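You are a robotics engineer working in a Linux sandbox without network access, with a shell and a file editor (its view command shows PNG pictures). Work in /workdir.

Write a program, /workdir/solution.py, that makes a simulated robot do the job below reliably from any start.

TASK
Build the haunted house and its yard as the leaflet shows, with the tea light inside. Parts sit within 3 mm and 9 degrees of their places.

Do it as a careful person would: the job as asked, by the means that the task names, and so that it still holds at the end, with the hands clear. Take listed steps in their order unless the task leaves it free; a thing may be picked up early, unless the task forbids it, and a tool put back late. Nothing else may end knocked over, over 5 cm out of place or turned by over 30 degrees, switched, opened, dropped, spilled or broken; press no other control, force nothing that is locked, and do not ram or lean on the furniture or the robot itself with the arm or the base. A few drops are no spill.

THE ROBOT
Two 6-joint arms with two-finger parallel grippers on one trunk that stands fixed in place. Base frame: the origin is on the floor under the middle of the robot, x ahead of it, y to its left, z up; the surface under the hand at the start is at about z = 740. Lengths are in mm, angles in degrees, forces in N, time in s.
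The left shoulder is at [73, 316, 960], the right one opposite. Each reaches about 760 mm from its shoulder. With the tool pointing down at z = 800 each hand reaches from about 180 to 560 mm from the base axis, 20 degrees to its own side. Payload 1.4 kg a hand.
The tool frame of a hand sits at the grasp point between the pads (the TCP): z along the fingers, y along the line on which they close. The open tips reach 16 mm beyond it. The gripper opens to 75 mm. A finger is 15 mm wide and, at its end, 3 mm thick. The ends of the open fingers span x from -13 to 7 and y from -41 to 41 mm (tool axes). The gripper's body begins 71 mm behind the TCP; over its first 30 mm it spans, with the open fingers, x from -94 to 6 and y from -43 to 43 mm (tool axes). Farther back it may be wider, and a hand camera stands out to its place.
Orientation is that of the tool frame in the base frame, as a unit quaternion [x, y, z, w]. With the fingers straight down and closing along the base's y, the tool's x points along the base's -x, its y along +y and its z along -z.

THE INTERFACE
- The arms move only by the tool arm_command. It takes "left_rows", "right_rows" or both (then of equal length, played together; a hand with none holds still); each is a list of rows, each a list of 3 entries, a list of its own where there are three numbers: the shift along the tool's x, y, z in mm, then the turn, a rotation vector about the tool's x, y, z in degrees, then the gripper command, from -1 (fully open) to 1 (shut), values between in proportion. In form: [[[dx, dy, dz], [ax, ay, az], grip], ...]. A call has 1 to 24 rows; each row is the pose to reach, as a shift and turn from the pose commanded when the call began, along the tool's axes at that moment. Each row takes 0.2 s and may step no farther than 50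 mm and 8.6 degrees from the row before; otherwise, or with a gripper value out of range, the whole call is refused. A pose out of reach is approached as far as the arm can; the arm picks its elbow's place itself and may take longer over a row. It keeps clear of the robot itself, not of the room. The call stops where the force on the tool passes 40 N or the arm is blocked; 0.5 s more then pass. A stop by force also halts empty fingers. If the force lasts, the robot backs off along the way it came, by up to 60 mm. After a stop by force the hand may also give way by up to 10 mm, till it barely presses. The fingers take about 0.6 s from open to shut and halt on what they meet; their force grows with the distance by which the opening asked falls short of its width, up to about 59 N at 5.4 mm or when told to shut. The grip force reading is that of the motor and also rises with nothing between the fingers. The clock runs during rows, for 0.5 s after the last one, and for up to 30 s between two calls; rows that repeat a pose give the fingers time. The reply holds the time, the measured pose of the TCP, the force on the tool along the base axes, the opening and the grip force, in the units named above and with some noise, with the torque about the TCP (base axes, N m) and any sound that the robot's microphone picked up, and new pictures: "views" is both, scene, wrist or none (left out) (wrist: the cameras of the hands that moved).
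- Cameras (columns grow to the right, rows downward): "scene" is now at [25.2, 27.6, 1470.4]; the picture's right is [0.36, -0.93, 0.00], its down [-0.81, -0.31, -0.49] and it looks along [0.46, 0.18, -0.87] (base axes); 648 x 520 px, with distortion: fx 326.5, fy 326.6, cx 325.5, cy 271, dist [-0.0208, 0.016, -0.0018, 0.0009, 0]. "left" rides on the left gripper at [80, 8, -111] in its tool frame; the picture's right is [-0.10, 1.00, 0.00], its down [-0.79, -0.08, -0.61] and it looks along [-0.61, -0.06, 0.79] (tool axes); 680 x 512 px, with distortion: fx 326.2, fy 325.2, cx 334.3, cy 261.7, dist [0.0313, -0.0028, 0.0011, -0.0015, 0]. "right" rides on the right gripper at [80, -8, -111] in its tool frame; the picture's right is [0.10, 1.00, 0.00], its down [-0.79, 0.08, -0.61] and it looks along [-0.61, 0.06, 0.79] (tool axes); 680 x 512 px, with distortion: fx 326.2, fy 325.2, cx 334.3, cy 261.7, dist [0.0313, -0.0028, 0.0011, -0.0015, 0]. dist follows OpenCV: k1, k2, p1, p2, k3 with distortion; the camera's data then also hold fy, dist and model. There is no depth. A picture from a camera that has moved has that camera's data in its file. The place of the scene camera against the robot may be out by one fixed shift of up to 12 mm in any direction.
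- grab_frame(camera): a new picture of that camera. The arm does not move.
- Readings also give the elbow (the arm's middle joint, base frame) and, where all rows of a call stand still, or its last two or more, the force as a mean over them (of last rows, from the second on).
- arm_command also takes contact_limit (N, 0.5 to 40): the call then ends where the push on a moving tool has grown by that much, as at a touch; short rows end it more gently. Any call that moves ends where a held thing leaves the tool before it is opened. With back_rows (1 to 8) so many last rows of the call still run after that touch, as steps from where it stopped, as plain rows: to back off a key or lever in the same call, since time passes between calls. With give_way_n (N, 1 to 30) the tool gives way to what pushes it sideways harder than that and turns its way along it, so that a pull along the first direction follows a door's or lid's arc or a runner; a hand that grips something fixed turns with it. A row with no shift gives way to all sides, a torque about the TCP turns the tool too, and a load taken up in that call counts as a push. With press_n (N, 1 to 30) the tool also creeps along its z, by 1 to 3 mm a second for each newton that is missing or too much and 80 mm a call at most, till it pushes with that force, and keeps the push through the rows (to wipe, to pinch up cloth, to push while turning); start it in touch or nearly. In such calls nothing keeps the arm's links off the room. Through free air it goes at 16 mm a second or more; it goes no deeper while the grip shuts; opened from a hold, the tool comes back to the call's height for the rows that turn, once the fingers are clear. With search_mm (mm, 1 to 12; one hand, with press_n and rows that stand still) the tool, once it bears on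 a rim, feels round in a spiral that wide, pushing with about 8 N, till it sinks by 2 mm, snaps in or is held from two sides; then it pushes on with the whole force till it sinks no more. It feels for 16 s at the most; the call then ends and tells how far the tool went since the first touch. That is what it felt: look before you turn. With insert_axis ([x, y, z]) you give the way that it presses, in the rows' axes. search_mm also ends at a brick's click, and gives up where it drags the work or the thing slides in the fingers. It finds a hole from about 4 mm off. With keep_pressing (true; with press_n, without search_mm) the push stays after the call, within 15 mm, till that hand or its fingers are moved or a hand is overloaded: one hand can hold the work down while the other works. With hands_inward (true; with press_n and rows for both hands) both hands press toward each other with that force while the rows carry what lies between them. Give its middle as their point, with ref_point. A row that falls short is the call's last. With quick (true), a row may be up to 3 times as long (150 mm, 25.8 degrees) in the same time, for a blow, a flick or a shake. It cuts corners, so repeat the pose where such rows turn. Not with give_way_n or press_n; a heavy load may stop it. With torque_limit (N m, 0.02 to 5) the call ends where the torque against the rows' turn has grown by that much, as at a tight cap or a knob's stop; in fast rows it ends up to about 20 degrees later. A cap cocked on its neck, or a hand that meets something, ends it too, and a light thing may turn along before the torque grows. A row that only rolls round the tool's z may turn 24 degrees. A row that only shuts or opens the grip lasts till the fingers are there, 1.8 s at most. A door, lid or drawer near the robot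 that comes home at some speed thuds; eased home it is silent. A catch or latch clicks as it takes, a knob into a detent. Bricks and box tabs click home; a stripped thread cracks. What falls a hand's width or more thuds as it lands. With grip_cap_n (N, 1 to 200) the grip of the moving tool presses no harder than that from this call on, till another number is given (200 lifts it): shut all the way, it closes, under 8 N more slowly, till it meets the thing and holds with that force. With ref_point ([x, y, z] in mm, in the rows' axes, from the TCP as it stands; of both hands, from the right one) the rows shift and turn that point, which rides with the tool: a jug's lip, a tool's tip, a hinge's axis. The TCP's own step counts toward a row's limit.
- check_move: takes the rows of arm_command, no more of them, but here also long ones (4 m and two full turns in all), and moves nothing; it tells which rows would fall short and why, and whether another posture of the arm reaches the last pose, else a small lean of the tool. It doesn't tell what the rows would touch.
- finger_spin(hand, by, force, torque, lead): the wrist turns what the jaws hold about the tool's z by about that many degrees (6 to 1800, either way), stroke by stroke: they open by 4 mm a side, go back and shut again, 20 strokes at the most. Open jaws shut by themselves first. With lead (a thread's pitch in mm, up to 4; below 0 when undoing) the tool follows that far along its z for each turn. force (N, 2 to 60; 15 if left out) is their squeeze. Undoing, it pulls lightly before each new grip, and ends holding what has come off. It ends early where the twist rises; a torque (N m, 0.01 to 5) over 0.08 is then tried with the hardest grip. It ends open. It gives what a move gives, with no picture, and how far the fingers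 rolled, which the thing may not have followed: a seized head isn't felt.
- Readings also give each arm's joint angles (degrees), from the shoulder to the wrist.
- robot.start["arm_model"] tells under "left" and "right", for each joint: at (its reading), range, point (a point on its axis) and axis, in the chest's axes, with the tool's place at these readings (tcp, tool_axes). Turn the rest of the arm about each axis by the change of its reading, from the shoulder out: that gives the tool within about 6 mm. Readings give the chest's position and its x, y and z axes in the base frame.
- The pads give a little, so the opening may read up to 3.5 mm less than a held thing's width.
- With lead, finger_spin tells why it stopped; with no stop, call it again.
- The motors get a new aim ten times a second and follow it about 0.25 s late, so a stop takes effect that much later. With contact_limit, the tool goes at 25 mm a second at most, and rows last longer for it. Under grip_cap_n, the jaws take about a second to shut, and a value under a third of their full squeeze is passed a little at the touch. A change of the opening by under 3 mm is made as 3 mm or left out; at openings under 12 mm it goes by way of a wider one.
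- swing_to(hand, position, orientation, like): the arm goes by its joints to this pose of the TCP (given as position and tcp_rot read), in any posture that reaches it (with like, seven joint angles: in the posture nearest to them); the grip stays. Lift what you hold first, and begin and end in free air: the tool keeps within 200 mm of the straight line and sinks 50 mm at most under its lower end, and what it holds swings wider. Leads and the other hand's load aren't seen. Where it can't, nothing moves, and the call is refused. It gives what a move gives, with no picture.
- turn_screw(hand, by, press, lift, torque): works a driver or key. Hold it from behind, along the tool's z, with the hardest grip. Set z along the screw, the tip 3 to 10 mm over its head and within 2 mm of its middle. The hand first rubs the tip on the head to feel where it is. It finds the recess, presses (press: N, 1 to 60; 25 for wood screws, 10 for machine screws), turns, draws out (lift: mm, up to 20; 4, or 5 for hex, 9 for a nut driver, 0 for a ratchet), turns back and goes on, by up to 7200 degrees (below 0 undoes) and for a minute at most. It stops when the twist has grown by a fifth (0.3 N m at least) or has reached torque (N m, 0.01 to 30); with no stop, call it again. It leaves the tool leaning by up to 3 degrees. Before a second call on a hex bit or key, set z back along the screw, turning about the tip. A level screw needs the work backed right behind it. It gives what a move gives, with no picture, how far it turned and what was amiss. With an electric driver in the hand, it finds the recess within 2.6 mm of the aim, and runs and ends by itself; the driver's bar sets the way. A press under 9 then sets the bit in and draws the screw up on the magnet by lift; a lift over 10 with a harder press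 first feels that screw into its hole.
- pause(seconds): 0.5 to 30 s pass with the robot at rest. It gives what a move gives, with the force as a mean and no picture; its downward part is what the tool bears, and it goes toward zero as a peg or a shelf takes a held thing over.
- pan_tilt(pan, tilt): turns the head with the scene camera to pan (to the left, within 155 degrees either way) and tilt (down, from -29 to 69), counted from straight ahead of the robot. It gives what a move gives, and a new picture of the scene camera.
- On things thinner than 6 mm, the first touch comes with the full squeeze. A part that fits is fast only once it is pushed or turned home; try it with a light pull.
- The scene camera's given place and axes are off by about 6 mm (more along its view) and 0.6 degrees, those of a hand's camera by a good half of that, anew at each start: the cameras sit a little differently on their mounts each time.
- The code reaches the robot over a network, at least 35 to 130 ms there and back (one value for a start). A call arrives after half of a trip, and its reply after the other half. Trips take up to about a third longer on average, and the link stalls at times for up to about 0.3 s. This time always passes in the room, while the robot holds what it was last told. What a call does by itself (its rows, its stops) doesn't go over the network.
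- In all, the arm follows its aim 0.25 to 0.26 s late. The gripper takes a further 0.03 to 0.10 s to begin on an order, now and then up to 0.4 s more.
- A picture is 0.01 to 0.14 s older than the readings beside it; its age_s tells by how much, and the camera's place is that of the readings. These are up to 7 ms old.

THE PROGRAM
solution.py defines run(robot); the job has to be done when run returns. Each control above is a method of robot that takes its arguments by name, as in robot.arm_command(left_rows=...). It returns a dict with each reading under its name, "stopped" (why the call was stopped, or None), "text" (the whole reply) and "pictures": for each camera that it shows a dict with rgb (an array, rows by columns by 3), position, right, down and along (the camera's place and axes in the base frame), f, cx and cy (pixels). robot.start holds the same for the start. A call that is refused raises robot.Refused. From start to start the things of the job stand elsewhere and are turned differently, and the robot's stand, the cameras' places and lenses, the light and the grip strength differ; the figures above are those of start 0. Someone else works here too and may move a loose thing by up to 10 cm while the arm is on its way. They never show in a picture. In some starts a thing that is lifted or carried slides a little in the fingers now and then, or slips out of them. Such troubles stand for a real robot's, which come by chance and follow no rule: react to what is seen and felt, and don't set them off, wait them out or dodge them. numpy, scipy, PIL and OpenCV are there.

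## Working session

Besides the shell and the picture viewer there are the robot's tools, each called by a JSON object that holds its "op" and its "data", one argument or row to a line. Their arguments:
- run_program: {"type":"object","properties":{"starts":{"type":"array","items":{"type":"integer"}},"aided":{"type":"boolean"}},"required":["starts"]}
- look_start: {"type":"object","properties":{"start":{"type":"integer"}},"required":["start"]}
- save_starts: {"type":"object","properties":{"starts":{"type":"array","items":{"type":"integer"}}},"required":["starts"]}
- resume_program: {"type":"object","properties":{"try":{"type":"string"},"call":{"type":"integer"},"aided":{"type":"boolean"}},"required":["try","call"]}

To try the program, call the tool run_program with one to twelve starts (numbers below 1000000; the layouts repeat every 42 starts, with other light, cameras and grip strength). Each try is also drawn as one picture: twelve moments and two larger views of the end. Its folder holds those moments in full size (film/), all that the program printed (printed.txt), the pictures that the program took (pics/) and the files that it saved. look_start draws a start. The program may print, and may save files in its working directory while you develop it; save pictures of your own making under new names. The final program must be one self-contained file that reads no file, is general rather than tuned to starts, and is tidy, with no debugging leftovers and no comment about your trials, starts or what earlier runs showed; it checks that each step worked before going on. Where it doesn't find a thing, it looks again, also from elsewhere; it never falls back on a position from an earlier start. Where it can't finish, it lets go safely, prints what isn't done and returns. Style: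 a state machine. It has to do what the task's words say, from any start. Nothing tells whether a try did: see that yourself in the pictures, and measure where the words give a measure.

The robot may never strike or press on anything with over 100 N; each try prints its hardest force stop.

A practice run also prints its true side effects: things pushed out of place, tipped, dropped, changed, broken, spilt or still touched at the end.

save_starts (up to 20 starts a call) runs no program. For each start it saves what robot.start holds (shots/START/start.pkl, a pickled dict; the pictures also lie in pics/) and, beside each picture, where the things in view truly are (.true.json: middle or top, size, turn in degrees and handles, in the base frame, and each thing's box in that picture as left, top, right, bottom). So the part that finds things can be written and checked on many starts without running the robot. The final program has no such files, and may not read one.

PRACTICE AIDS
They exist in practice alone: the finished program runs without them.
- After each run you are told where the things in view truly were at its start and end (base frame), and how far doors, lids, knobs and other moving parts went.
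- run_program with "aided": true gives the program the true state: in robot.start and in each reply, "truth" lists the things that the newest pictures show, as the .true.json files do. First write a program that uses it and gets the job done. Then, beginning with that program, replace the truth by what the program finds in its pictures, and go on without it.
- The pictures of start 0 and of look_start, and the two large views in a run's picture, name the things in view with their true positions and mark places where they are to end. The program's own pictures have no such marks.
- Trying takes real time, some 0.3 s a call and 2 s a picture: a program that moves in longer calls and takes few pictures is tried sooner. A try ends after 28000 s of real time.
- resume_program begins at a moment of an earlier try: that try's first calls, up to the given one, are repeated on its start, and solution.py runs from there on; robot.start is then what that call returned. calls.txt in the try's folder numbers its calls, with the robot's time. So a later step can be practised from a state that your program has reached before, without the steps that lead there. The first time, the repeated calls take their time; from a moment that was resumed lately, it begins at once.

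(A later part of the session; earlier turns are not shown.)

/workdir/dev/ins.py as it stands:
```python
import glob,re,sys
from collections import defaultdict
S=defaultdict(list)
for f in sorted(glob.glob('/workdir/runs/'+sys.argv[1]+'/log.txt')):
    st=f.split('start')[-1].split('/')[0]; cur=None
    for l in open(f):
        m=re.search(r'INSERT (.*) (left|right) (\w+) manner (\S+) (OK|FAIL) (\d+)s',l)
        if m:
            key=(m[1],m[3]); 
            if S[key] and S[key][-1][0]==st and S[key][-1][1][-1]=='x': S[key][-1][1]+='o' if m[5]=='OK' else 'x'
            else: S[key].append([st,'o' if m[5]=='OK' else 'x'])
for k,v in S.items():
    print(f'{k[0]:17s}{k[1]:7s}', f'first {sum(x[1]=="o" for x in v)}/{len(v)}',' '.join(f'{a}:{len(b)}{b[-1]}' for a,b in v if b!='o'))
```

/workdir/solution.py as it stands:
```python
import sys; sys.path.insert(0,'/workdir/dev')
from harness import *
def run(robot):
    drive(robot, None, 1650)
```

{"op": "run_program", "data": {
  "starts": [648,640,630,638,641,661,647,671,652,635,632,651]
}}

```text
start 648: the program ran to its end; ended at 1291 s after 823 calls; force stops 1, the hardest at 40 N; side effects: none; picture: runs/047_start648/film.png
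truly, at the start (base frame, mm): yard base middle [465.0, 15.0, 746.0], turned 10.0 degrees; side wall middle [430.0, 353.0, 783.0], turned -90.0 degrees; side wall middle [430.0, 217.0, 783.0], turned -90.0 degrees; window gable middle [590.0, 217.0, 805.0], turned -90.0 degrees; door gable middle [590.0, 353.0, 805.0], turned -90.0 degrees; chimney ridge middle [365.0, 339.0, 775.0], turned -90.0 degrees; bat cutout middle [365.0, 205.0, 765.0], turned -90.0 degrees; forked tree middle [505.0, 345.0, 800.0], turned -90.0 degrees; tall tree middle [505.0, 225.0, 805.0], turned -90.0 degrees; gravestone cutout middle [521.0, -161.0, 768.0], turned -89.0 degrees; gravestone cutout middle [523.0, -296.0, 768.0], turned -89.0 degrees; ghost cutout middle [522.0, -231.0, 777.0], turned -89.0 degrees; yard pumpkin middle [524.0, -364.0, 770.0], turned -89.0 degrees; picket fence middle [592.0, -205.0, 767.0], turned -89.0 degrees; picket fence middle [594.0, -325.0, 767.0], turned -89.0 degrees; roof board middle [422.0, -193.0, 763.0], turned -89.0 degrees
truly, at the end (base frame, mm): yard base middle [414.0, 16.0, 746.0], turned 10.0 degrees; side wall middle [330.0, 44.0, 783.0], turned 101.0 degrees; side wall middle [413.0, 59.0, 783.0], turned 101.0 degrees; window gable middle [364.0, 92.0, 806.0], turned 11.0 degrees; door gable middle [379.0, 10.0, 806.0], turned 11.0 degrees; chimney ridge middle [373.0, 42.0, 875.0], turned 101.0 degrees; bat cutout middle [383.0, -10.0, 880.0], turned 11.0 degrees; forked tree middle [476.0, 84.0, 800.0], turned 11.0 degrees; tall tree middle [476.0, 84.0, 813.0], turned 101.0 degrees; gravestone cutout middle [464.0, 7.0, 768.0], turned 10.0 degrees; gravestone cutout middle [507.0, 15.0, 768.0], turned 10.0 degrees;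 ghost cutout middle [339.0, -50.0, 777.0], turned 10.0 degrees; yard pumpkin middle [446.0, -37.0, 770.0], turned 10.0 degrees; picket fence middle [362.0, -91.0, 768.0], turned 10.0 degrees; picket fence middle [500.0, -66.0, 768.0], turned 10.0 degrees; roof board middle [411.0, 58.0, 848.0], turned 11.0 degrees
94 pick: the tea light is not between the fingers
354 pick: the left arm stopped: stopped in row 9 (left hand): the force on the tool passed its limit at 40 N (the readings are from after the stop); the commanded pose is now the measured one
1291 The haunted house and its yard are built.

start 640: the program ran to its end; ended at 1016 s after 680 calls; force stops 0; side effects: none; picture: runs/047_start640/film.png
truly, at the start (base frame, mm): yard base middle [525.0, 110.0, 746.0], turned -90.0 degrees; side wall middle [420.0, 458.0, 783.0], turned -88.0 degrees; side wall middle [426.0, 322.0, 783.0], turned -88.0 degrees; window gable middle [586.0, 329.0, 805.0], turned -88.0 degrees; door gable middle [580.0, 464.0, 805.0], turned -88.0 degrees; chimney ridge middle [356.0, 442.0, 775.0], turned -88.0 degrees; bat cutout middle [361.0, 308.0, 765.0], turned -88.0 degrees; forked tree middle [496.0, 453.0, 800.0], turned -88.0 degrees; tall tree middle [500.0, 333.0, 805.0], turned -88.0 degrees; gravestone cutout middle [521.0, -70.0, 768.0], turned -90.0 degrees; gravestone cutout middle [521.0, -205.0, 768.0], turned -90.0 degrees; ghost cutout middle [521.0, -140.0, 777.0], turned -90.0 degrees; yard pumpkin middle [521.0, -273.0, 770.0], turned -90.0 degrees; picket fence middle [591.0, -115.0, 767.0], turned -90.0 degrees; picket fence middle [591.0, -235.0, 767.0], turned -90.0 degrees; roof board middle [441.0, -66.0, 763.0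], turned -105.0 degrees
truly, at the end (base frame, mm): yard base middle [444.0, 111.0, 746.0], turned -99.0 degrees; side wall middle [497.0, 181.0, 783.0], turned -9.0 degrees; side wall middle [484.0, 98.0, 783.0], turned -9.0 degrees; window gable middle [532.0, 134.0, 806.0], turned -99.0 degrees; door gable middle [449.0, 146.0, 806.0], turned -99.0 degrees; chimney ridge middle [481.0, 141.0, 875.0], turned -9.0 degrees; bat cutout middle [429.0, 149.0, 880.0], turned -99.0 degrees; forked tree middle [488.0, 30.0, 800.0], turned -99.0 degrees; tall tree middle [488.0, 30.0, 813.0], turned -8.0 degrees; gravestone cutout middle [419.0, 66.0, 768.0], turned -99.0 degrees; gravestone cutout middle [412.0, 23.0, 768.0], turned -99.0 degrees; ghost cutout middle [405.0, 203.0, 777.0], turned -99.0 degrees; yard pumpkin middle [383.0, 98.0, 770.0], turned -99.0 degrees; picket fence middle [359.0, 195.0, 768.0], turned -98.0 degrees; picket fence middle [338.0, 56.0, 768.0], turned -99.0 degrees; roof board middle [484.0, 100.0, 848.0], turned -99.0 degrees
1016 The haunted house and its yard are built.

start 630: the program ran to its end; ended at 1059 s after 682 calls; force stops 0; side effects: none; picture: runs/047_start630/film.png
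truly, at the start (base frame, mm): yard base middle [504.0, 149.0, 746.0], turned -89.0 degrees; side wall middle [386.0, 512.0, 783.0], turned -90.0 degrees; side wall middle [385.0, 376.0, 783.0], turned -90.0 degrees; window gable middle [545.0, 375.0, 805.0], turned -90.0 degrees; door gable middle [546.0, 511.0, 805.0], turned -90.0 degrees; chimney ridge middle [321.0, 499.0, 775.0], turned -90.0 degrees; bat cutout middle [320.0, 365.0, 765.0], turned -90.0 degrees; forked tree middle [461.0, 503.0, 800.0], turned -90.0 degrees; tall tree middle [460.0, 383.0, 805.0], turned -90.0 degrees; gravestone cutout middle [465.0, -10.0, 768.0], turned -90.0 degrees; gravestone cutout middle [465.0, -145.0, 768.0], turned -90.0 degrees; ghost cutout middle [465.0, -80.0, 777.0], turned -90.0 degrees; yard pumpkin middle [465.0, -213.0, 770.0], turned -90.0 degrees; picket fence middle [535.0, -55.0, 767.0], turned -90.0 degrees; picket fence middle [535.0, -175.0, 767.0], turned -90.0 degrees; roof board middle [310.0, -11.0, 763.0], turned 175.0 degrees
truly, at the end (base frame, mm): yard base middle [415.0, 166.0, 746.0], turned -89.0 degrees; side wall middle [456.0, 243.0, 783.0], turned -179.0 degrees; side wall middle [457.0, 159.0, 783.0], turned 1.0 degrees; window gable middle [498.0, 202.0, 806.0], turned -89.0 degrees; door gable middle [414.0, 201.0, 806.0], turned 91.0 degrees; chimney ridge middle [447.0, 201.0, 875.0], turned 1.0 degrees; bat cutout middle [394.0, 201.0, 880.0], turned -89.0 degrees; forked tree middle [471.0, 93.0, 800.0], turned -89.0 degrees; tall tree middle [471.0, 92.0, 813.0], turned 1.0 degrees; gravestone cutout middle [397.0, 117.0, 768.0], turned -89.0 degrees; gravestone cutout middle [398.0, 74.0, 768.0], turned -89.0 degrees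; ghost cutout middle [362.0, 250.0, 777.0], turned -89.0 degrees; yard pumpkin middle [357.0, 143.0, 770.0], turned -89.0 degrees; picket fence middle [318.0, 234.0, 768.0], turned -89.0 degrees; picket fence middle [320.0, 95.0, 768.0], turned -89.0 degrees; roof board middle [457.0, 161.0, 848.0], turned -89.0 degrees
77 examine: the left roof board is not where it was
320 pick: the left rack is not where it was
340 pick: the left rack is not where it was
351 pick: the left rack is not where it was
363 pick: the left rack is not where it was
1059 The haunted house and its yard are built.

start 638: the program ran to its end; ended at 906 s after 621 calls; force stops 0; side effects: none; picture: runs/047_start638/film.png
truly, at the start (base frame, mm): yard base middle [475.0, 10.0, 746.0], turned -90.0 degrees; side wall middle [393.0, 349.0, 783.0], turned -90.0 degrees; side wall middle [393.0, 213.0, 783.0], turned -90.0 degrees; window gable middle [553.0, 213.0, 805.0], turned -90.0 degrees; door gable middle [553.0, 349.0, 805.0], turned -90.0 degrees; chimney ridge middle [328.0, 336.0, 775.0], turned -90.0 degrees; bat cutout middle [328.0, 201.0, 765.0], turned -90.0 degrees; forked tree middle [468.0, 341.0, 800.0], turned -90.0 degrees; tall tree middle [468.0, 221.0, 805.0], turned -90.0 degrees; gravestone cutout middle [465.0, -160.0, 768.0], turned -90.0 degrees; gravestone cutout middle [465.0, -295.0, 768.0], turned -90.0 degrees; ghost cutout middle [465.0, -230.0, 777.0], turned -90.0 degrees; yard pumpkin middle [465.0, -363.0, 770.0], turned -90.0 degrees; picket fence middle [535.0, -205.0, 767.0], turned -90.0 degrees; picket fence middle [535.0, -325.0, 767.0], turned -90.0 degrees; roof board middle [387.0, -138.0, 763.0], turned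 -83.0 degrees
truly, at the end (base frame, mm): yard base middle [474.0, 10.0, 746.0], turned -90.0 degrees; side wall middle [516.0, 87.0, 783.0], turned 0.0 degrees; side wall middle [515.0, 3.0, 783.0], turned 0.0 degrees; window gable middle [558.0, 45.0, 806.0], turned -90.0 degrees; door gable middle [474.0, 45.0, 806.0], turned -90.0 degrees; chimney ridge middle [506.0, 45.0, 875.0], turned 0.0 degrees; bat cutout middle [454.0, 46.0, 880.0], turned -88.0 degrees; forked tree middle [529.0, -64.0, 800.0], turned -90.0 degrees; tall tree middle [529.0, -64.0, 813.0], turned 0.0 degrees; gravestone cutout middle [456.0, -38.0, 768.0], turned -90.0 degrees; gravestone cutout middle [456.0, -82.0, 768.0], turned -90.0 degrees; ghost cutout middle [422.0, 95.0, 777.0], turned -90.0 degrees; yard pumpkin middle [416.0, -12.0, 770.0], turned -90.0 degrees; picket fence middle [377.0, 80.0, 768.0], turned -90.0 degrees; picket fence middle [378.0, -60.0, 768.0], turned -90.0 degrees; roof board middle [515.0, 86.0, 848.0], turned 90.0 degrees
906 The haunted house and its yard are built.

start 641: the program ran to its end; ended at 1038 s after 638 calls; force stops 0; side effects: none; picture: runs/047_start641/film.png
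truly, at the start (base frame, mm): yard base middle [500.0, 45.0, 746.0], turned 10.0 degrees; side wall middle [430.0, 403.0, 783.0], turned -90.0 degrees; side wall middle [430.0, 267.0, 783.0], turned -90.0 degrees; window gable middle [590.0, 267.0, 805.0], turned -90.0 degrees; door gable middle [590.0, 403.0, 805.0], turned -90.0 degrees; chimney ridge middle [365.0, 389.0, 775.0], turned -90.0 degrees; bat cutout middle [365.0, 255.0, 765.0], turned -90.0 degrees; forked tree middle [505.0, 395.0, 800.0], turned -90.0 degrees; tall tree middle [505.0, 275.0, 805.0], turned -90.0 degrees; gravestone cutout middle [499.0, -127.0, 768.0], turned -90.0 degrees; gravestone cutout middle [499.0, -262.0, 768.0], turned -90.0 degrees; ghost cutout middle [499.0, -197.0, 777.0], turned -90.0 degrees; yard pumpkin middle [498.0, -330.0, 770.0], turned -90.0 degrees; picket fence middle [569.0, -173.0, 767.0], turned -90.0 degrees; picket fence middle [568.0, -293.0, 767.0], turned -90.0 degrees; roof board middle [396.0, -122.0, 763.0], turned 61.0 degrees
truly, at the end (base frame, mm): yard base middle [391.0, 65.0, 746.0], turned 10.0 degrees; side wall middle [307.0, 93.0, 783.0], turned 100.0 degrees; side wall middle [390.0, 108.0, 783.0], turned 100.0 degrees; window gable middle [341.0, 142.0, 806.0], turned 10.0 degrees; door gable middle [356.0, 59.0, 806.0], turned 10.0 degrees; chimney ridge middle [351.0, 91.0, 875.0], turned 100.0 degrees; bat cutout middle [360.0, 39.0, 880.0], turned 10.0 degrees; forked tree middle [454.0, 132.0, 800.0], turned 10.0 degrees; tall tree middle [453.0, 132.0, 813.0], turned 101.0 degrees; gravestone cutout middle [441.0, 56.0, 768.0], turned 11.0 degrees; gravestone cutout middle [484.0, 64.0, 768.0], turned 10.0 degrees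; ghost cutout middle [316.0, -1.0, 777.0], turned 10.0 degrees; yard pumpkin middle [423.0, 12.0, 770.0], turned 10.0 degrees; picket fence middle [339.0, -42.0, 768.0], turned 10.0 degrees; picket fence middle [477.0, -17.0, 768.0], turned 10.0 degrees; roof board middle [389.0, 107.0, 848.0], turned 10.0 degrees
1038 The haunted house and its yard are built.

start 661: the program ran to its end; ended at 953 s after 596 calls; force stops 0; side effects: none; picture: runs/047_start661/film.png
truly, at the start (base frame, mm): yard base middle [539.0, -42.0, 746.0], turned 4.0 degrees; side wall middle [404.0, 310.0, 783.0], turned -88.0 degrees; side wall middle [410.0, 174.0, 783.0], turned -88.0 degrees; window gable middle [569.0, 181.0, 805.0], turned -88.0 degrees; door gable middle [564.0, 317.0, 805.0], turned -88.0 degrees; chimney ridge middle [339.0, 293.0, 775.0], turned -88.0 degrees; bat cutout middle [345.0, 159.0, 765.0], turned -88.0 degrees; forked tree middle [479.0, 305.0, 800.0], turned -88.0 degrees; tall tree middle [484.0, 185.0, 805.0], turned -88.0 degrees; gravestone cutout middle [515.0, -210.0, 768.0], turned -90.0 degrees; gravestone cutout middle [515.0, -345.0, 768.0], turned -90.0 degrees; ghost cutout middle [515.0, -280.0, 777.0], turned -90.0 degrees; yard pumpkin middle [515.0, -413.0, 770.0], turned -90.0 degrees; picket fence middle [585.0, -255.0, 767.0], turned -90.0 degrees; picket fence middle [585.0, -375.0, 767.0], turned -90.0 degrees; roof board middle [421.0, -200.0, 763.0], turned -50.0 degrees
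truly, at the end (base frame, mm): yard base middle [364.0, -22.0, 746.0], turned 4.0 degrees; side wall middle [284.0, 15.0, 783.0], turned 93.0 degrees; side wall middle [368.0, 20.0, 783.0], turned 93.0 degrees; window gable middle [324.0, 59.0, 806.0], turned 3.0 degrees; door gable middle [328.0, -24.0, 806.0], turned 3.0 degrees; chimney ridge middle [327.0, 8.0, 875.0], turned 93.0 degrees; bat cutout middle [329.0, -44.0, 880.0], turned 3.0 degrees; forked tree middle [434.0, 37.0, 800.0], turned 4.0 degrees; tall tree middle [434.0, 37.0, 813.0], turned 94.0 degrees; gravestone cutout middle [413.0, -37.0, 768.0], turned 4.0 degrees; gravestone cutout middle [456.0, -34.0, 768.0], turned 4.0 degrees; ghost cutout middle [282.0, -79.0, 777.0], turned 4.0 degrees; yard pumpkin middle [389.0, -79.0, 770.0], turned 4.0 degrees; picket fence middle [299.0, -122.0, 768.0], turned 4.0 degrees; picket fence middle [439.0, -114.0, 768.0], turned 4.0 degrees; roof board middle [366.0, 20.0, 848.0], turned 3.0 degrees
953 The haunted house and its yard are built.

start 647: the program ran to its end; ended at 932 s after 595 calls; force stops 0; side effects: none; picture: runs/047_start647/film.png
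truly, at the start (base frame, mm): yard base middle [447.0, 68.0, 746.0], turned -87.0 degrees; side wall middle [313.0, 413.0, 783.0], turned -91.0 degrees; side wall middle [311.0, 277.0, 783.0], turned -91.0 degrees; window gable middle [471.0, 275.0, 805.0], turned -91.0 degrees; door gable middle [473.0, 411.0, 805.0], turned -91.0 degrees; chimney ridge middle [248.0, 401.0, 775.0], turned -91.0 degrees; bat cutout middle [246.0, 266.0, 765.0], turned -91.0 degrees; forked tree middle [388.0, 404.0, 800.0], turned -91.0 degrees; tall tree middle [386.0, 284.0, 805.0], turned -91.0 degrees; gravestone cutout middle [398.0, -105.0, 768.0], turned -89.0 degrees; gravestone cutout middle [400.0, -240.0, 768.0], turned -89.0 degrees; ghost cutout middle [399.0, -175.0, 777.0], turned -89.0 degrees; yard pumpkin middle [401.0, -308.0, 770.0], turned -89.0 degrees; picket fence middle [468.0, -149.0, 767.0], turned -89.0 degrees; picket fence middle [471.0, -269.0, 767.0], turned -89.0 degrees; roof board middle [298.0, -137.0, 763.0], turned -89.0 degrees
truly, at the end (base frame, mm): yard base middle [446.0, 67.0, 746.0], turned -87.0 degrees; side wall middle [484.0, 146.0, 783.0], turned -177.0 degrees; side wall middle [488.0, 62.0, 783.0], turned 3.0 degrees; window gable middle [528.0, 106.0, 806.0], turned -87.0 degrees; door gable middle [444.0, 102.0, 806.0], turned -87.0 degrees; chimney ridge middle [477.0, 104.0, 875.0], turned 3.0 degrees; bat cutout middle [424.0, 101.0, 880.0], turned -87.0 degrees; forked tree middle [504.0, -5.0, 800.0], turned -87.0 degrees; tall tree middle [504.0, -5.0, 813.0], turned 3.0 degrees; gravestone cutout middle [430.0, 18.0, 768.0], turned -87.0 degrees; gravestone cutout middle [432.0, -26.0, 768.0], turned -87.0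 degrees; ghost cutout middle [390.0, 149.0, 777.0], turned -87.0 degrees; yard pumpkin middle [389.0, 42.0, 770.0], turned -87.0 degrees; picket fence middle [346.0, 132.0, 768.0], turned -87.0 degrees; picket fence middle [353.0, -8.0, 768.0], turned -87.0 degrees; roof board middle [488.0, 64.0, 848.0], turned -87.0 degrees
58 pick: the tea light has moved
932 The haunted house and its yard are built.

start 671: the program ran to its end; ended at 923 s after 590 calls; force stops 0; side effects: none; picture: runs/047_start671/film.png
truly, at the start (base frame, mm): yard base middle [525.0, 110.0, 746.0], turned -90.0 degrees; side wall middle [423.0, 451.0, 783.0], turned -91.0 degrees; side wall middle [420.0, 315.0, 783.0], turned -91.0 degrees; window gable middle [580.0, 312.0, 805.0], turned -91.0 degrees; door gable middle [582.0, 448.0, 805.0], turned -91.0 degrees; chimney ridge middle [357.0, 439.0, 775.0], turned -91.0 degrees; bat cutout middle [355.0, 304.0, 765.0], turned -91.0 degrees; forked tree middle [497.0, 442.0, 800.0], turned -91.0 degrees; tall tree middle [495.0, 322.0, 805.0], turned -91.0 degrees; gravestone cutout middle [500.0, -69.0, 768.0], turned -92.0 degrees; gravestone cutout middle [496.0, -204.0, 768.0], turned -92.0 degrees; ghost cutout middle [498.0, -139.0, 777.0], turned -92.0 degrees; yard pumpkin middle [493.0, -272.0, 770.0], turned -92.0 degrees; picket fence middle [569.0, -116.0, 767.0], turned -92.0 degrees; picket fence middle [565.0, -236.0, 767.0], turned -92.0 degrees; roof board middle [411.0, -72.0, 763.0], turned 11.0 degrees
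truly, at the end (base frame, mm): yard base middle [406.0, 112.0, 746.0], turned -80.0 degrees; side wall middle [434.0, 195.0, 783.0], turned 10.0 degrees; side wall middle [449.0, 113.0, 783.0], turned 10.0 degrees; window gable middle [483.0, 161.0, 806.0], turned -80.0 degrees; door gable middle [400.0, 147.0, 806.0], turned -80.0 degrees; chimney ridge middle [432.0, 152.0, 875.0], turned 10.0 degrees; bat cutout middle [380.0, 144.0, 880.0], turned -80.0 degrees; forked tree middle [473.0, 49.0, 800.0], turned -80.0 degrees; tall tree middle [473.0, 49.0, 813.0], turned 10.0 degrees; gravestone cutout middle [397.0, 62.0, 768.0], turned -80.0 degrees; gravestone cutout middle [405.0, 19.0, 768.0], turned -80.0 degrees; ghost cutout middle [340.0, 187.0, 777.0], turned -80.0 degrees; yard pumpkin middle [353.0, 80.0, 770.0], turned -80.0 degrees; picket fence middle [299.0, 164.0, 768.0], turned -80.0 degrees; picket fence middle [324.0, 26.0, 768.0], turned -80.0 degrees; roof board middle [434.0, 194.0, 848.0], turned 100.0 degrees
923 The haunted house and its yard are built.

start 652: the program ran to its end; ended at 1042 s after 638 calls; force stops 0; side effects: none; picture: runs/047_start652/film.png
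truly, at the start (base frame, mm): yard base middle [535.0, 162.0, 746.0], turned -92.0 degrees; side wall middle [442.0, 499.0, 783.0], turned -91.0 degrees; side wall middle [440.0, 363.0, 783.0], turned -91.0 degrees; window gable middle [600.0, 360.0, 805.0], turned -91.0 degrees; door gable middle [602.0, 496.0, 805.0], turned -91.0 degrees; chimney ridge middle [377.0, 486.0, 775.0], turned -91.0 degrees; bat cutout middle [375.0, 352.0, 765.0], turned -91.0 degrees; forked tree middle [517.0, 490.0, 800.0], turned -91.0 degrees; tall tree middle [515.0, 370.0, 805.0], turned -91.0 degrees; gravestone cutout middle [513.0, -6.0, 768.0], turned -88.0 degrees; gravestone cutout middle [517.0, -141.0, 768.0], turned -88.0 degrees; ghost cutout middle [515.0, -76.0, 777.0], turned -88.0 degrees; yard pumpkin middle [519.0, -208.0, 770.0], turned -88.0 degrees; picket fence middle [584.0, -48.0, 767.0], turned -88.0 degrees; picket fence middle [588.0, -168.0, 767.0], turned -88.0 degrees; roof board middle [334.0, -11.0, 762.0], turned 177.0 degrees
truly, at the end (base frame, mm): yard base middle [451.0, 165.0, 746.0], turned -91.0 degrees; side wall middle [494.0, 242.0, 783.0], turned -1.0 degrees; side wall middle [493.0, 158.0, 783.0], turned -1.0 degrees; window gable middle [535.0, 199.0, 806.0], turned -91.0 degrees; door gable middle [451.0, 201.0, 806.0], turned -91.0 degrees; chimney ridge middle [484.0, 200.0, 875.0], turned -1.0 degrees; bat cutout middle [431.0, 201.0, 880.0], turned -91.0 degrees; forked tree middle [504.0, 91.0, 800.0], turned -91.0 degrees; tall tree middle [505.0, 91.0, 813.0], turned 0.0 degrees; gravestone cutout middle [432.0, 118.0, 768.0], turned -91.0 degrees; gravestone cutout middle [431.0, 74.0, 768.0], turned -91.0 degrees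; ghost cutout middle [400.0, 251.0, 777.0], turned -91.0 degrees; yard pumpkin middle [392.0, 144.0, 770.0], turned -91.0 degrees; picket fence middle [356.0, 237.0, 768.0], turned -91.0 degrees; picket fence middle [354.0, 97.0, 768.0], turned -91.0 degrees; roof board middle [493.0, 159.0, 848.0], turned -91.0 degrees
1042 The haunted house and its yard are built.

start 635: the program ran to its end; ended at 1171 s after 730 calls; force stops 0; side effects: none; picture: runs/047_start635/film.png
truly, at the start (base frame, mm): yard base middle [450.0, 128.0, 746.0], turned -177.0 degrees; side wall middle [439.0, 464.0, 783.0], turned -88.0 degrees; side wall middle [443.0, 328.0, 783.0], turned -88.0 degrees; window gable middle [603.0, 333.0, 805.0], turned -88.0 degrees; door gable middle [599.0, 469.0, 805.0], turned -88.0 degrees; chimney ridge middle [374.0, 449.0, 775.0], turned -88.0 degrees; bat cutout middle [378.0, 314.0, 765.0], turned -88.0 degrees; forked tree middle [514.0, 458.0, 800.0], turned -88.0 degrees; tall tree middle [518.0, 338.0, 805.0], turned -88.0 degrees; gravestone cutout middle [525.0, -62.0, 768.0], turned -99.0 degrees; gravestone cutout middle [505.0, -196.0, 768.0], turned -99.0 degrees; ghost cutout middle [515.0, -131.0, 777.0], turned -99.0 degrees; yard pumpkin middle [494.0, -263.0, 770.0], turned -99.0 degrees; picket fence middle [588.0, -117.0, 767.0], turned -99.0 degrees; picket fence middle [569.0, -236.0, 767.0], turned -99.0 degrees; roof board middle [422.0, -76.0, 763.0], turned -99.0 degrees
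truly, at the end (base frame, mm): yard base middle [401.0, 111.0, 746.0], turned -177.0 degrees; side wall middle [480.0, 73.0, 783.0], turned -87.0 degrees; side wall middle [396.0, 69.0, 783.0], turned -87.0 degrees; window gable middle [440.0, 29.0, 806.0], turned -177.0 degrees; door gable middle [436.0, 113.0, 806.0], turned -177.0 degrees; chimney ridge middle [438.0, 81.0, 875.0], turned -87.0 degrees; bat cutout middle [435.0, 133.0, 880.0], turned -177.0 degrees; forked tree middle [330.0, 53.0, 800.0], turned -177.0 degrees; tall tree middle [329.0, 53.0, 813.0], turned -87.0 degrees; gravestone cutout middle [352.0, 127.0, 768.0], turned -177.0 degrees; gravestone cutout middle [308.0, 124.0, 768.0], turned -177.0 degrees; ghost cutout middle [483.0, 168.0, 777.0], turned -177.0 degrees; yard pumpkin middle [376.0, 168.0, 770.0], turned -177.0 degrees; picket fence middle [466.0, 211.0, 768.0], turned -177.0 degrees; picket fence middle [326.0, 203.0, 768.0], turned -177.0 degrees; roof board middle [398.0, 69.0, 848.0], turned -177.0 degrees
1171 The haunted house and its yard are built.

start 632: the program ran to its end; ended at 967 s after 653 calls; force stops 0; side effects: none; picture: runs/047_start632/film.png
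truly, at the start (base frame, mm): yard base middle [486.0, 149.0, 746.0], turned -90.0 degrees; side wall middle [375.0, 499.0, 783.0], turned -91.0 degrees; side wall middle [373.0, 363.0, 783.0], turned -91.0 degrees; window gable middle [533.0, 361.0, 805.0], turned -91.0 degrees; door gable middle [535.0, 497.0, 805.0], turned -91.0 degrees; chimney ridge middle [310.0, 487.0, 775.0], turned -91.0 degrees; bat cutout middle [308.0, 352.0, 765.0], turned -91.0 degrees; forked tree middle [450.0, 490.0, 800.0], turned -91.0 degrees; tall tree middle [448.0, 370.0, 805.0], turned -91.0 degrees; gravestone cutout middle [439.0, -18.0, 768.0], turned -87.0 degrees; gravestone cutout middle [446.0, -153.0, 768.0], turned -87.0 degrees; ghost cutout middle [443.0, -88.0, 777.0], turned -87.0 degrees; yard pumpkin middle [450.0, -221.0, 770.0], turned -87.0 degrees; picket fence middle [511.0, -59.0, 767.0], turned -87.0 degrees; picket fence middle [518.0, -179.0, 767.0], turned -87.0 degrees; roof board middle [341.0, -53.0, 763.0], turned -87.0 degrees
truly, at the end (base frame, mm): yard base middle [485.0, 149.0, 746.0], turned -90.0 degrees; side wall middle [527.0, 226.0, 783.0], turned 180.0 degrees; side wall middle [527.0, 142.0, 783.0], turned 0.0 degrees; window gable middle [569.0, 184.0, 806.0], turned -90.0 degrees; door gable middle [485.0, 184.0, 806.0], turned -90.0 degrees; chimney ridge middle [517.0, 184.0, 875.0], turned 0.0 degrees; bat cutout middle [465.0, 185.0, 880.0], turned -90.0 degrees; forked tree middle [539.0, 75.0, 800.0], turned -90.0 degrees; tall tree middle [539.0, 75.0, 813.0], turned 0.0 degrees; gravestone cutout middle [466.0, 101.0, 768.0], turned -90.0 degrees; gravestone cutout middle [466.0, 57.0, 768.0], turned -90.0 degrees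; ghost cutout middle [433.0, 234.0, 777.0], turned -90.0 degrees; yard pumpkin middle [427.0, 127.0, 770.0], turned -90.0 degrees; picket fence middle [389.0, 219.0, 768.0], turned -90.0 degrees; picket fence middle [389.0, 80.0, 768.0], turned -90.0 degrees; roof board middle [527.0, 225.0, 848.0], turned 90.0 degrees
967 The haunted house and its yard are built.

start 651: the program ran to its end; ended at 839 s after 558 calls; force stops 0; side effects: none; picture: runs/047_start651/film.png
truly, at the start (base frame, mm): yard base middle [455.0, 167.0, 746.0], turned -89.0 degrees; side wall middle [339.0, 518.0, 783.0], turned -92.0 degrees; side wall middle [333.0, 382.0, 783.0], turned -92.0 degrees; window gable middle [493.0, 376.0, 805.0], turned -92.0 degrees; door gable middle [499.0, 512.0, 805.0], turned -92.0 degrees; chimney ridge middle [274.0, 507.0, 775.0], turned -92.0 degrees; bat cutout middle [268.0, 373.0, 765.0], turned -92.0 degrees; forked tree middle [414.0, 507.0, 800.0], turned -92.0 degrees; tall tree middle [409.0, 387.0, 805.0], turned -92.0 degrees; gravestone cutout middle [415.0, -10.0, 768.0], turned -90.0 degrees; gravestone cutout middle [415.0, -145.0, 768.0], turned -90.0 degrees; ghost cutout middle [415.0, -80.0, 777.0], turned -90.0 degrees; yard pumpkin middle [415.0, -213.0, 770.0], turned -90.0 degrees; picket fence middle [485.0, -55.0, 767.0], turned -90.0 degrees; picket fence middle [485.0, -175.0, 767.0], turned -90.0 degrees; roof board middle [309.0, -25.0, 763.0], turned 170.0 degrees
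truly, at the end (base frame, mm): yard base middle [452.0, 169.0, 746.0], turned -88.0 degrees; side wall middle [491.0, 247.0, 783.0], turned -178.0 degrees; side wall middle [494.0, 164.0, 783.0], turned 2.0 degrees; window gable middle [534.0, 207.0, 806.0], turned -88.0 degrees; door gable middle [450.0, 204.0, 806.0], turned -88.0 degrees; chimney ridge middle [483.0, 205.0, 875.0], turned 2.0 degrees; bat cutout middle [431.0, 204.0, 880.0], turned -88.0 degrees; forked tree middle [509.0, 97.0, 800.0], turned 92.0 degrees; tall tree middle [509.0, 97.0, 813.0], turned 2.0 degrees; gravestone cutout middle [435.0, 121.0, 768.0], turned -88.0 degrees; gravestone cutout middle [437.0, 77.0, 768.0], turned -88.0 degrees; ghost cutout middle [397.0, 252.0, 777.0], turned -88.0 degrees; yard pumpkin middle [394.0, 145.0, 770.0], turned -88.0 degrees; picket fence middle [353.0, 236.0, 768.0], turned -88.0 degrees; picket fence middle [358.0, 96.0, 768.0], turned -88.0 degrees; roof board middle [491.0, 246.0, 848.0], turned 92.0 degrees
839 The haunted house and its yard are built.
```

```bash
cd /workdir/dev; cp final_042.py ../solution.py; grep -n "PRINT" ../runs/047_start648/log.txt | cut -c1-160; grep -n "PRINT" ../runs/047_start630/log.txt | cut -c1-160; python3 ins.py '047_*'
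```

```text
188:  93.5 #33 PRINT pick: the tea light is not between the fingers
674: 354.0 #182 PRINT pick: the left arm stopped: stopped in row 9 (left hand): the force on the tool passed its limit at 40 N (the readings are from after the 
2627:1291.0 #823 PRINT The haunted house and its yard are built.
199:  76.9 #30 PRINT examine: the left roof board is not where it was
702: 320.1 #181 PRINT pick: the left rack is not where it was
743: 339.6 #189 PRINT pick: the left rack is not where it was
783: 351.4 #194 PRINT pick: the left rack is not where it was
823: 363.1 #199 PRINT pick: the left rack is not where it was
2328:1059.4 #682 PRINT The haunted house and its yard are built.
tea light        recess  first 12/12 
left wall        slot    first 12/12 
right wall       slot    first 11/12 635:2o
window gable     lap     first 12/12 
door gable       lap     first 12/12 
ridge            lap     first 12/12 
left roof board  pegs    first 11/12 647:2o
right roof board pegs    first 12/12 
bat              lap     first 12/12 
forked tree      slot    first 16/16 
tall tree        lap     first 12/12 
left gravestone  slot    first 14/14 
right gravestone slot    first 12/12 
pumpkin          slot    first 19/21 630:2o 648:3o
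ghost            slot    first 18/18 
left fence       slot    first 13/13 
right fence      slot    first 12/12 
window gable     slot    first 1/1 
left roof board  flat    first 1/1 
tea light        flat    first 3/3 
right roof board flat    first 3/3 
```

```bash
cd /workdir/dev; ./lg 047_start648 165 215 -m -l -F -f | cut -c1-190
```

```text
330#165 r base: ok sh 0.91 am 644 su 1 d [-0.0 0.2 -0.2 -0.0 -0.0 -0.0]
330#165 l base: ok sh 0.92 am 772 su 2 d [0.2 0.2 -0.5 0.2 -0.1 0.2]
330#165 r right wall: ok sh 0.90 am 145 su 0 d [0.3 -0.4 -0.2 -0.3 -0.2 -0.0]
330#165 l right wall: ok sh 0.76 am 132 su 1 d [-0.2 0.4 0.1 0.3 0.1 -0.1]
330#165 GLANCE land right wall aim [0.0 -2.0] read [0.1 -2.2 -0.5] seen [-0.1 -2.2 -0.3] state [-0.1 -2.1 8.0 -15.6 -0.1 0.0]
334#166 l follow<hookx10 lag [-10.1 3.7 -12.0] w 3.1 F [0.7 -1.0 4.3] state [-0.5 1.4 6.7 -15.5 -0.2 0.4] edge [-0.5 1.3 -1.6]
334#168 r base: ok sh 0.90 am 626 su 0 d [0.1 -0.0 -0.0 -0.0 -0.0 -0.0]
334#168 l base: ok sh 0.92 am 782 su 2 d [-1.4 -0.6 -0.8 0.1 0.2 -0.0]
334#168 r right wall: ok sh 0.91 am 136 su 0 d [0.3 -0.5 -0.0 -0.4 -0.2 0.0]
334#168 l right wall: ok sh 0.66 am 116 su 0 d [-0.2 0.2 0.0 0.1 0.1 0.1]
334#168 GLANCE hook right wall aim [0.0 -2.0] read [-0.5 1.4 -1.6] seen [0.2 -0.3 -0.7] state [0.2 -0.2 7.5 -16.0 -0.2 0.5]
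338#169 l follow<rightx12 lag [-3.5 0.4 -7.6] w 3.1 F [-4.8 3.3 2.4] state [-0.6 1.3 -0.1 -0.1 0.0 -0.1] edge [-0.6 1.3 -7.8]
338#171 r base: ok sh 0.90 am 621 su 0 d [0.1 -0.0 0.0 -0.0 -0.0 -0.0]
338#171 l base: ok sh 0.87 am 842 su 1 d [-0.9 -0.3 -0.6 -0.0 0.2 0.1]
338#171 r right wall: ok sh 0.95 am 146 su 0 d [0.1 -0.1 -0.1 -0.2 0.1 0.0]
338#171 l right wall: ok sh 0.89 am 136 su 0 d [-0.0 -0.0 -0.0 0.0 -0.0 -0.0]
338#171 GLANCE press_home right wall aim [0.0 -2.0] read [-0.6 1.3 -7.8] seen [-0.3 0.1 -7.4] state [-0.3 0.1 0.3 -0.5 0.1 -0.2]
338#171 INSERT right wall left slot manner 1 OK 12s
338#171 RELEASE right wall cpu 105
340#172 l relax<let_gox2 lag [-1.0 0.0 -1.1] w 3.1 F [5.8 -5.7 0.7]
341#173 l jaws<let_gox2 lag [-0.4 0.5 -0.8] w 13.0 F [-0.1 -0.2 0.4]
343#174 l slide<withdrawx8 lag [0.4 -0.8 5.4] w 13.0 F [-1.0 0.8 -2.3]
343#174 CHECK right wall cpu 105
343#175 r base: ok sh 0.90 am 622 su 0 d [0.1 -0.0 0.0 0.0 -0.0 -0.0]
343#175 r right wall: ok sh 0.87 am 160 su 0 d [0.3 -0.7 -0.2 -0.6 0.0 -0.1]
343#175 offset right wall [0.4 0.6]
343#175 r right wall: ok sh 0.86 am 159 su 1 d [0.0 -0.2 -0.0 -0.3 0.0 -0.1]
343#175 EXAMINE window gable cpu 106
343#176 strayed [] of ['left roof board', 'right roof board']
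343#176 PLAN window gable cpu 106
343#176 hop window gable left grasp 40 cost 2.1 to place
343#176 PICK window gable cpu 107
348#177 l travel<gox11 lag [1.1 -0.9 2.9] w 21.1 F [-9.1 -0.4 -3.5]
348#178 l left rack: ok sh 0.78 am 323 su 6 d [1.0 1.8 -0.9 -0.4 -0.0 -0.2]
348#178 l window gable: ok sh 0.78 am 192 su 1 d [-0.4 -0.2 -0.2 -0.1 -0.0 -0.0]
349#179 l slide<settlex2 lag [-2.1 -0.7 -0.3] w 21.1 F [-12.3 0.4 -2.3]
350#180 l slide<settlex2 lag [1.2 0.2 4.5] w 21.1 F [-11.7 0.4 -3.5]
354#182 l slide<take_holdx9 lag [0.3 0.1 0.7] w 21.1 F [7.2 -0.3 1.0]
354#182 PRINT pick: the left arm stopped: stopped in row 9 (left hand): the force on the tool passed its limit at 40 N (the readings are from after the stop); the commanded pose 
354#182 RECOVER window gable cpu 107
354#182 CALIBRATE window gable cpu 107
354#182 EXAMINE window gable cpu 107
354#183 strayed [] of ['left roof board', 'right roof board']
354#183 PLAN window gable cpu 107
354#183 hop window gable left grasp 42 cost 4.3 to place
354#183 PICK window gable cpu 108
357#184 l travel<gox4 lag [-0.4 -0.5 -1.7] w 21.1 F [-13.6 2.5 -1.3]
357#185 l left rack: ok sh 0.67 am 237 su 3 d [0.1 1.4 0.4 0.1 -0.1 -0.1]
357#185 l window gable: ok sh 0.83 am 243 su 5 d [-0.1 0.9 0.2 0.2 0.0 0.2]
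358#186 l slide<settlex2 lag [-0.9 -0.1 -2.4] w 21.1 F [11.5 -0.8 1.7]
360#187 l slide<take_holdx6 lag [-0.3 -1.1 -4.4] w 21.1 F [-3.4 1.0 0.5]
360#188 l left rack: ok sh 0.59 am 209 su 2 d [0.1 -0.5 0.1 0.0 -0.1 -0.0]
360#188 l window gable: ok sh 0.85 am 173 su 2 d [0.0 0.2 0.1 0.1 0.0 -0.1]
362#189 l jaws<take_holdx2 lag [-1.0 -1.2 -1.9] w 3.1 F [-3.5 0.4 0.8]
364#190 l slide<risex5 lag [-1.2 -0.8 -0.4] w 3.1 F [11.4 -1.2 1.3]
364#191 drawn window gable True
364#191 CARRY window gable cpu 109
370#192 l travel<gox22 lag [-0.3 -0.4 1.7] w 3.1 F [2.7 -1.0 0.4]
370#192 FIT window gable cpu 109
372#193 r travel<post_watcherx9 lag [0.7 1.9 0.9] w 13.0 F [-2.0 -1.4 1.3]
372#194 r base: ok sh 0.90 am 649 su 2 d [-0.7 0.2 0.7 0.1 -0.2 0.1]
372#194 r left wall: ok sh 0.84 am 252 su 0 d [0.1 -0.1 -0.0 -0.1 0.0 0.0]
372#194 r right wall: ok sh 0.94 am 134 su 0 d [-0.1 -0.0 -0.0 -0.0 -0.0 0.1]
372#194 r window gable: ok sh 0.92 am 286 su 2 d [-0.9 0.9 1.3 0.2 0.1 0.1]
372#195 l base: ok sh 0.82 am 715 su 7 d [-0.9 -0.8 -0.4 -0.0 0.2 0.1]
372#195 l left wall: ok sh 0.71 am 178 su 1 d [-0.3 0.0 0.2 0.0 -0.0 0.1]
372#195 l right wall: ok sh 0.77 am 140 su 0 d [-0.0 -0.1 -0.1 -0.1 -0.1 -0.0]
372#195 l window gable: ok sh 0.62 am 133 su 1 d [0.1 0.0 0.0 0.1 -0.0 -0.1]
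374#196 l slide<hoverx2 lag [0.8 -0.8 1.9] w 3.1 F [2.8 -1.3 1.0] state [-1.0 0.0 73.8 -0.1 0.3 0.0]
376#197 l slide<settlex2 lag [0.4 -0.3 1.8] w 3.1 F [6.4 -4.1 0.4] state [0.2 -0.9 74.0 -0.2 0.0 -0.1]
376#198 l slide<settlex2 lag [0.8 -0.6 1.0] w 3.1 F [-1.6 1.8 -0.5] state [-1.0 1.3 73.0 0.2 0.1 0.1]
378#199 l slide<settlex2 lag [1.9 -1.1 1.5] w 3.1 F [-1.0 0.6 -0.4] state [-0.9 1.1 73.3 0.1 0.1 -0.2]
379#200 l slide<lowerx3 lag [-0.6 -0.4 -2.4] w 3.1 F [-2.0 0.2 0.4] state [-0.5 0.1 63.2 -0.0 -0.0 0.1]
380#201 l slide<lowerx3 lag [-1.3 -0.0 -2.3] w 3.1 F [4.9 -3.8 0.7] state [-0.4 0.5 53.0 0.2 0.2 -0.1]
382#202 l slide<lowerx3 lag [-0.0 0.5 -2.1] w 3.1 F [0.2 -0.2 1.6] state [-0.8 0.8 42.7 0.2 0.2 0.2]
383#203 l slide<lowerx3 lag [-0.7 0.9 -1.6] w 3.1 F [1.3 -1.1 0.2] state [-0.2 0.7 31.8 0.2 0.1 0.0]
384#204 l slide<lowerx3 lag [-0.7 0.6 -2.8] w 3.1 F [1.0 -0.8 1.1] state [-0.7 0.5 22.2 0.2 0.1 -0.0]
385#205 l slide<lowerx3 lag [-1.0 0.0 -1.9] w 3.1 F [4.4 -2.1 0.4] state [-0.6 0.7 11.7 0.1 0.1 0.1]
386#206 l slide<lowerx3 lag [-0.9 0.7 -7.5] w 3.1 F [-0.1 0.4 4.6] state [-0.2 0.9 6.8 0.1 0.1 0.1]
386#208 r base: ok sh 0.85 am 507 su 0 d [0.0 -0.0 -0.0 -0.0 -0.0 -0.1]
386#208 l base: ok sh 0.81 am 604 su 3 d [0.4 1.2 -0.6 0.0 -0.0 0.5]
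386#208 r window gable: ok sh 0.91 am 135 su 2 d [-0.2 -0.0 0.5 -0.2 0.0 0.8]
386#208 l window gable: ok sh 0.66 am 108 su 3 d [0.1 0.4 -0.0 0.2 -0.1 -0.5]
386#208 GLANCE lower window gable aim [0.0 -0.0] read [-0.3 0.8 -63.2] seen [0.0 0.2 -62.2] state [0.0 0.2 7.8 0.1 0.0 -0.0]
392#209 l follow<sweepx20 lag [-5.8 3.7 -3.5] w 3.1 F [-2.5 1.0 0.9] state [-0.1 1.3 0.7 0.3 0.0 0.1]
392#211 r base: ok sh 0.84 am 511 su 0 d [-0.1 0.1 -0.0 0.0 0.0 0.2]
392#211 l base: ok sh 0.82 am 598 su 2 d [0.6 1.5 -0.8 0.1 0.1 0.2]
392#211 r window gable: ok sh 0.93 am 132 su 2 d [-0.3 -0.0 0.5 -0.2 0.1 0.7]
392#211 l window gable: ok sh 0.62 am 95 su 2 d [0.2 0.3 -0.0 0.2 -0.1 -0.5]
392#211 GLANCE press_home window gable aim [0.0 -0.0] read [0.2 1.3 -69.3] seen [-0.1 0.1 -68.2] state [-0.1 0.1 1.8 0.2 -0.0 -0.1]
396#212 l follow<wigglex13 lag [-4.4 3.4 -5.6] w 3.1 F [0.3 0.1 1.5] state [-0.3 0.4 -0.6 0.1 0.0 0.2]
396#214 r base: ok sh 0.84 am 488 su 0 d [0.0 -0.0 -0.0 0.0 0.0 0.0]
396#214 l base: ok sh 0.83 am 599 su 1 d [-0.1 0.7 -0.7 -0.0 0.1 0.2]
396#214 r window gable: ok sh 0.95 am 134 su 1 d [-0.3 0.2 0.5 -0.1 0.2 0.5]
396#214 l window gable: ok sh 0.67 am 102 su 2 d [0.1 0.1 -0.0 -0.0 -0.0 -0.5]
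396#214 GLANCE press_home window gable aim [0.0 -0.0] read [-0.3 0.5 -70.6] seen [-0.0 -0.0 -69.7] state [-0.0 -0.0 0.3 -0.0 0.1 0.0]
396#214 INSERT window gable left lap manner 0 OK 24s
396#214 RELEASE window gable cpu 112
398#215 l relax<let_gox2 lag [-0.1 0.2 -0.3] w 3.1 F [-1.0 0.8 -0.1]
```

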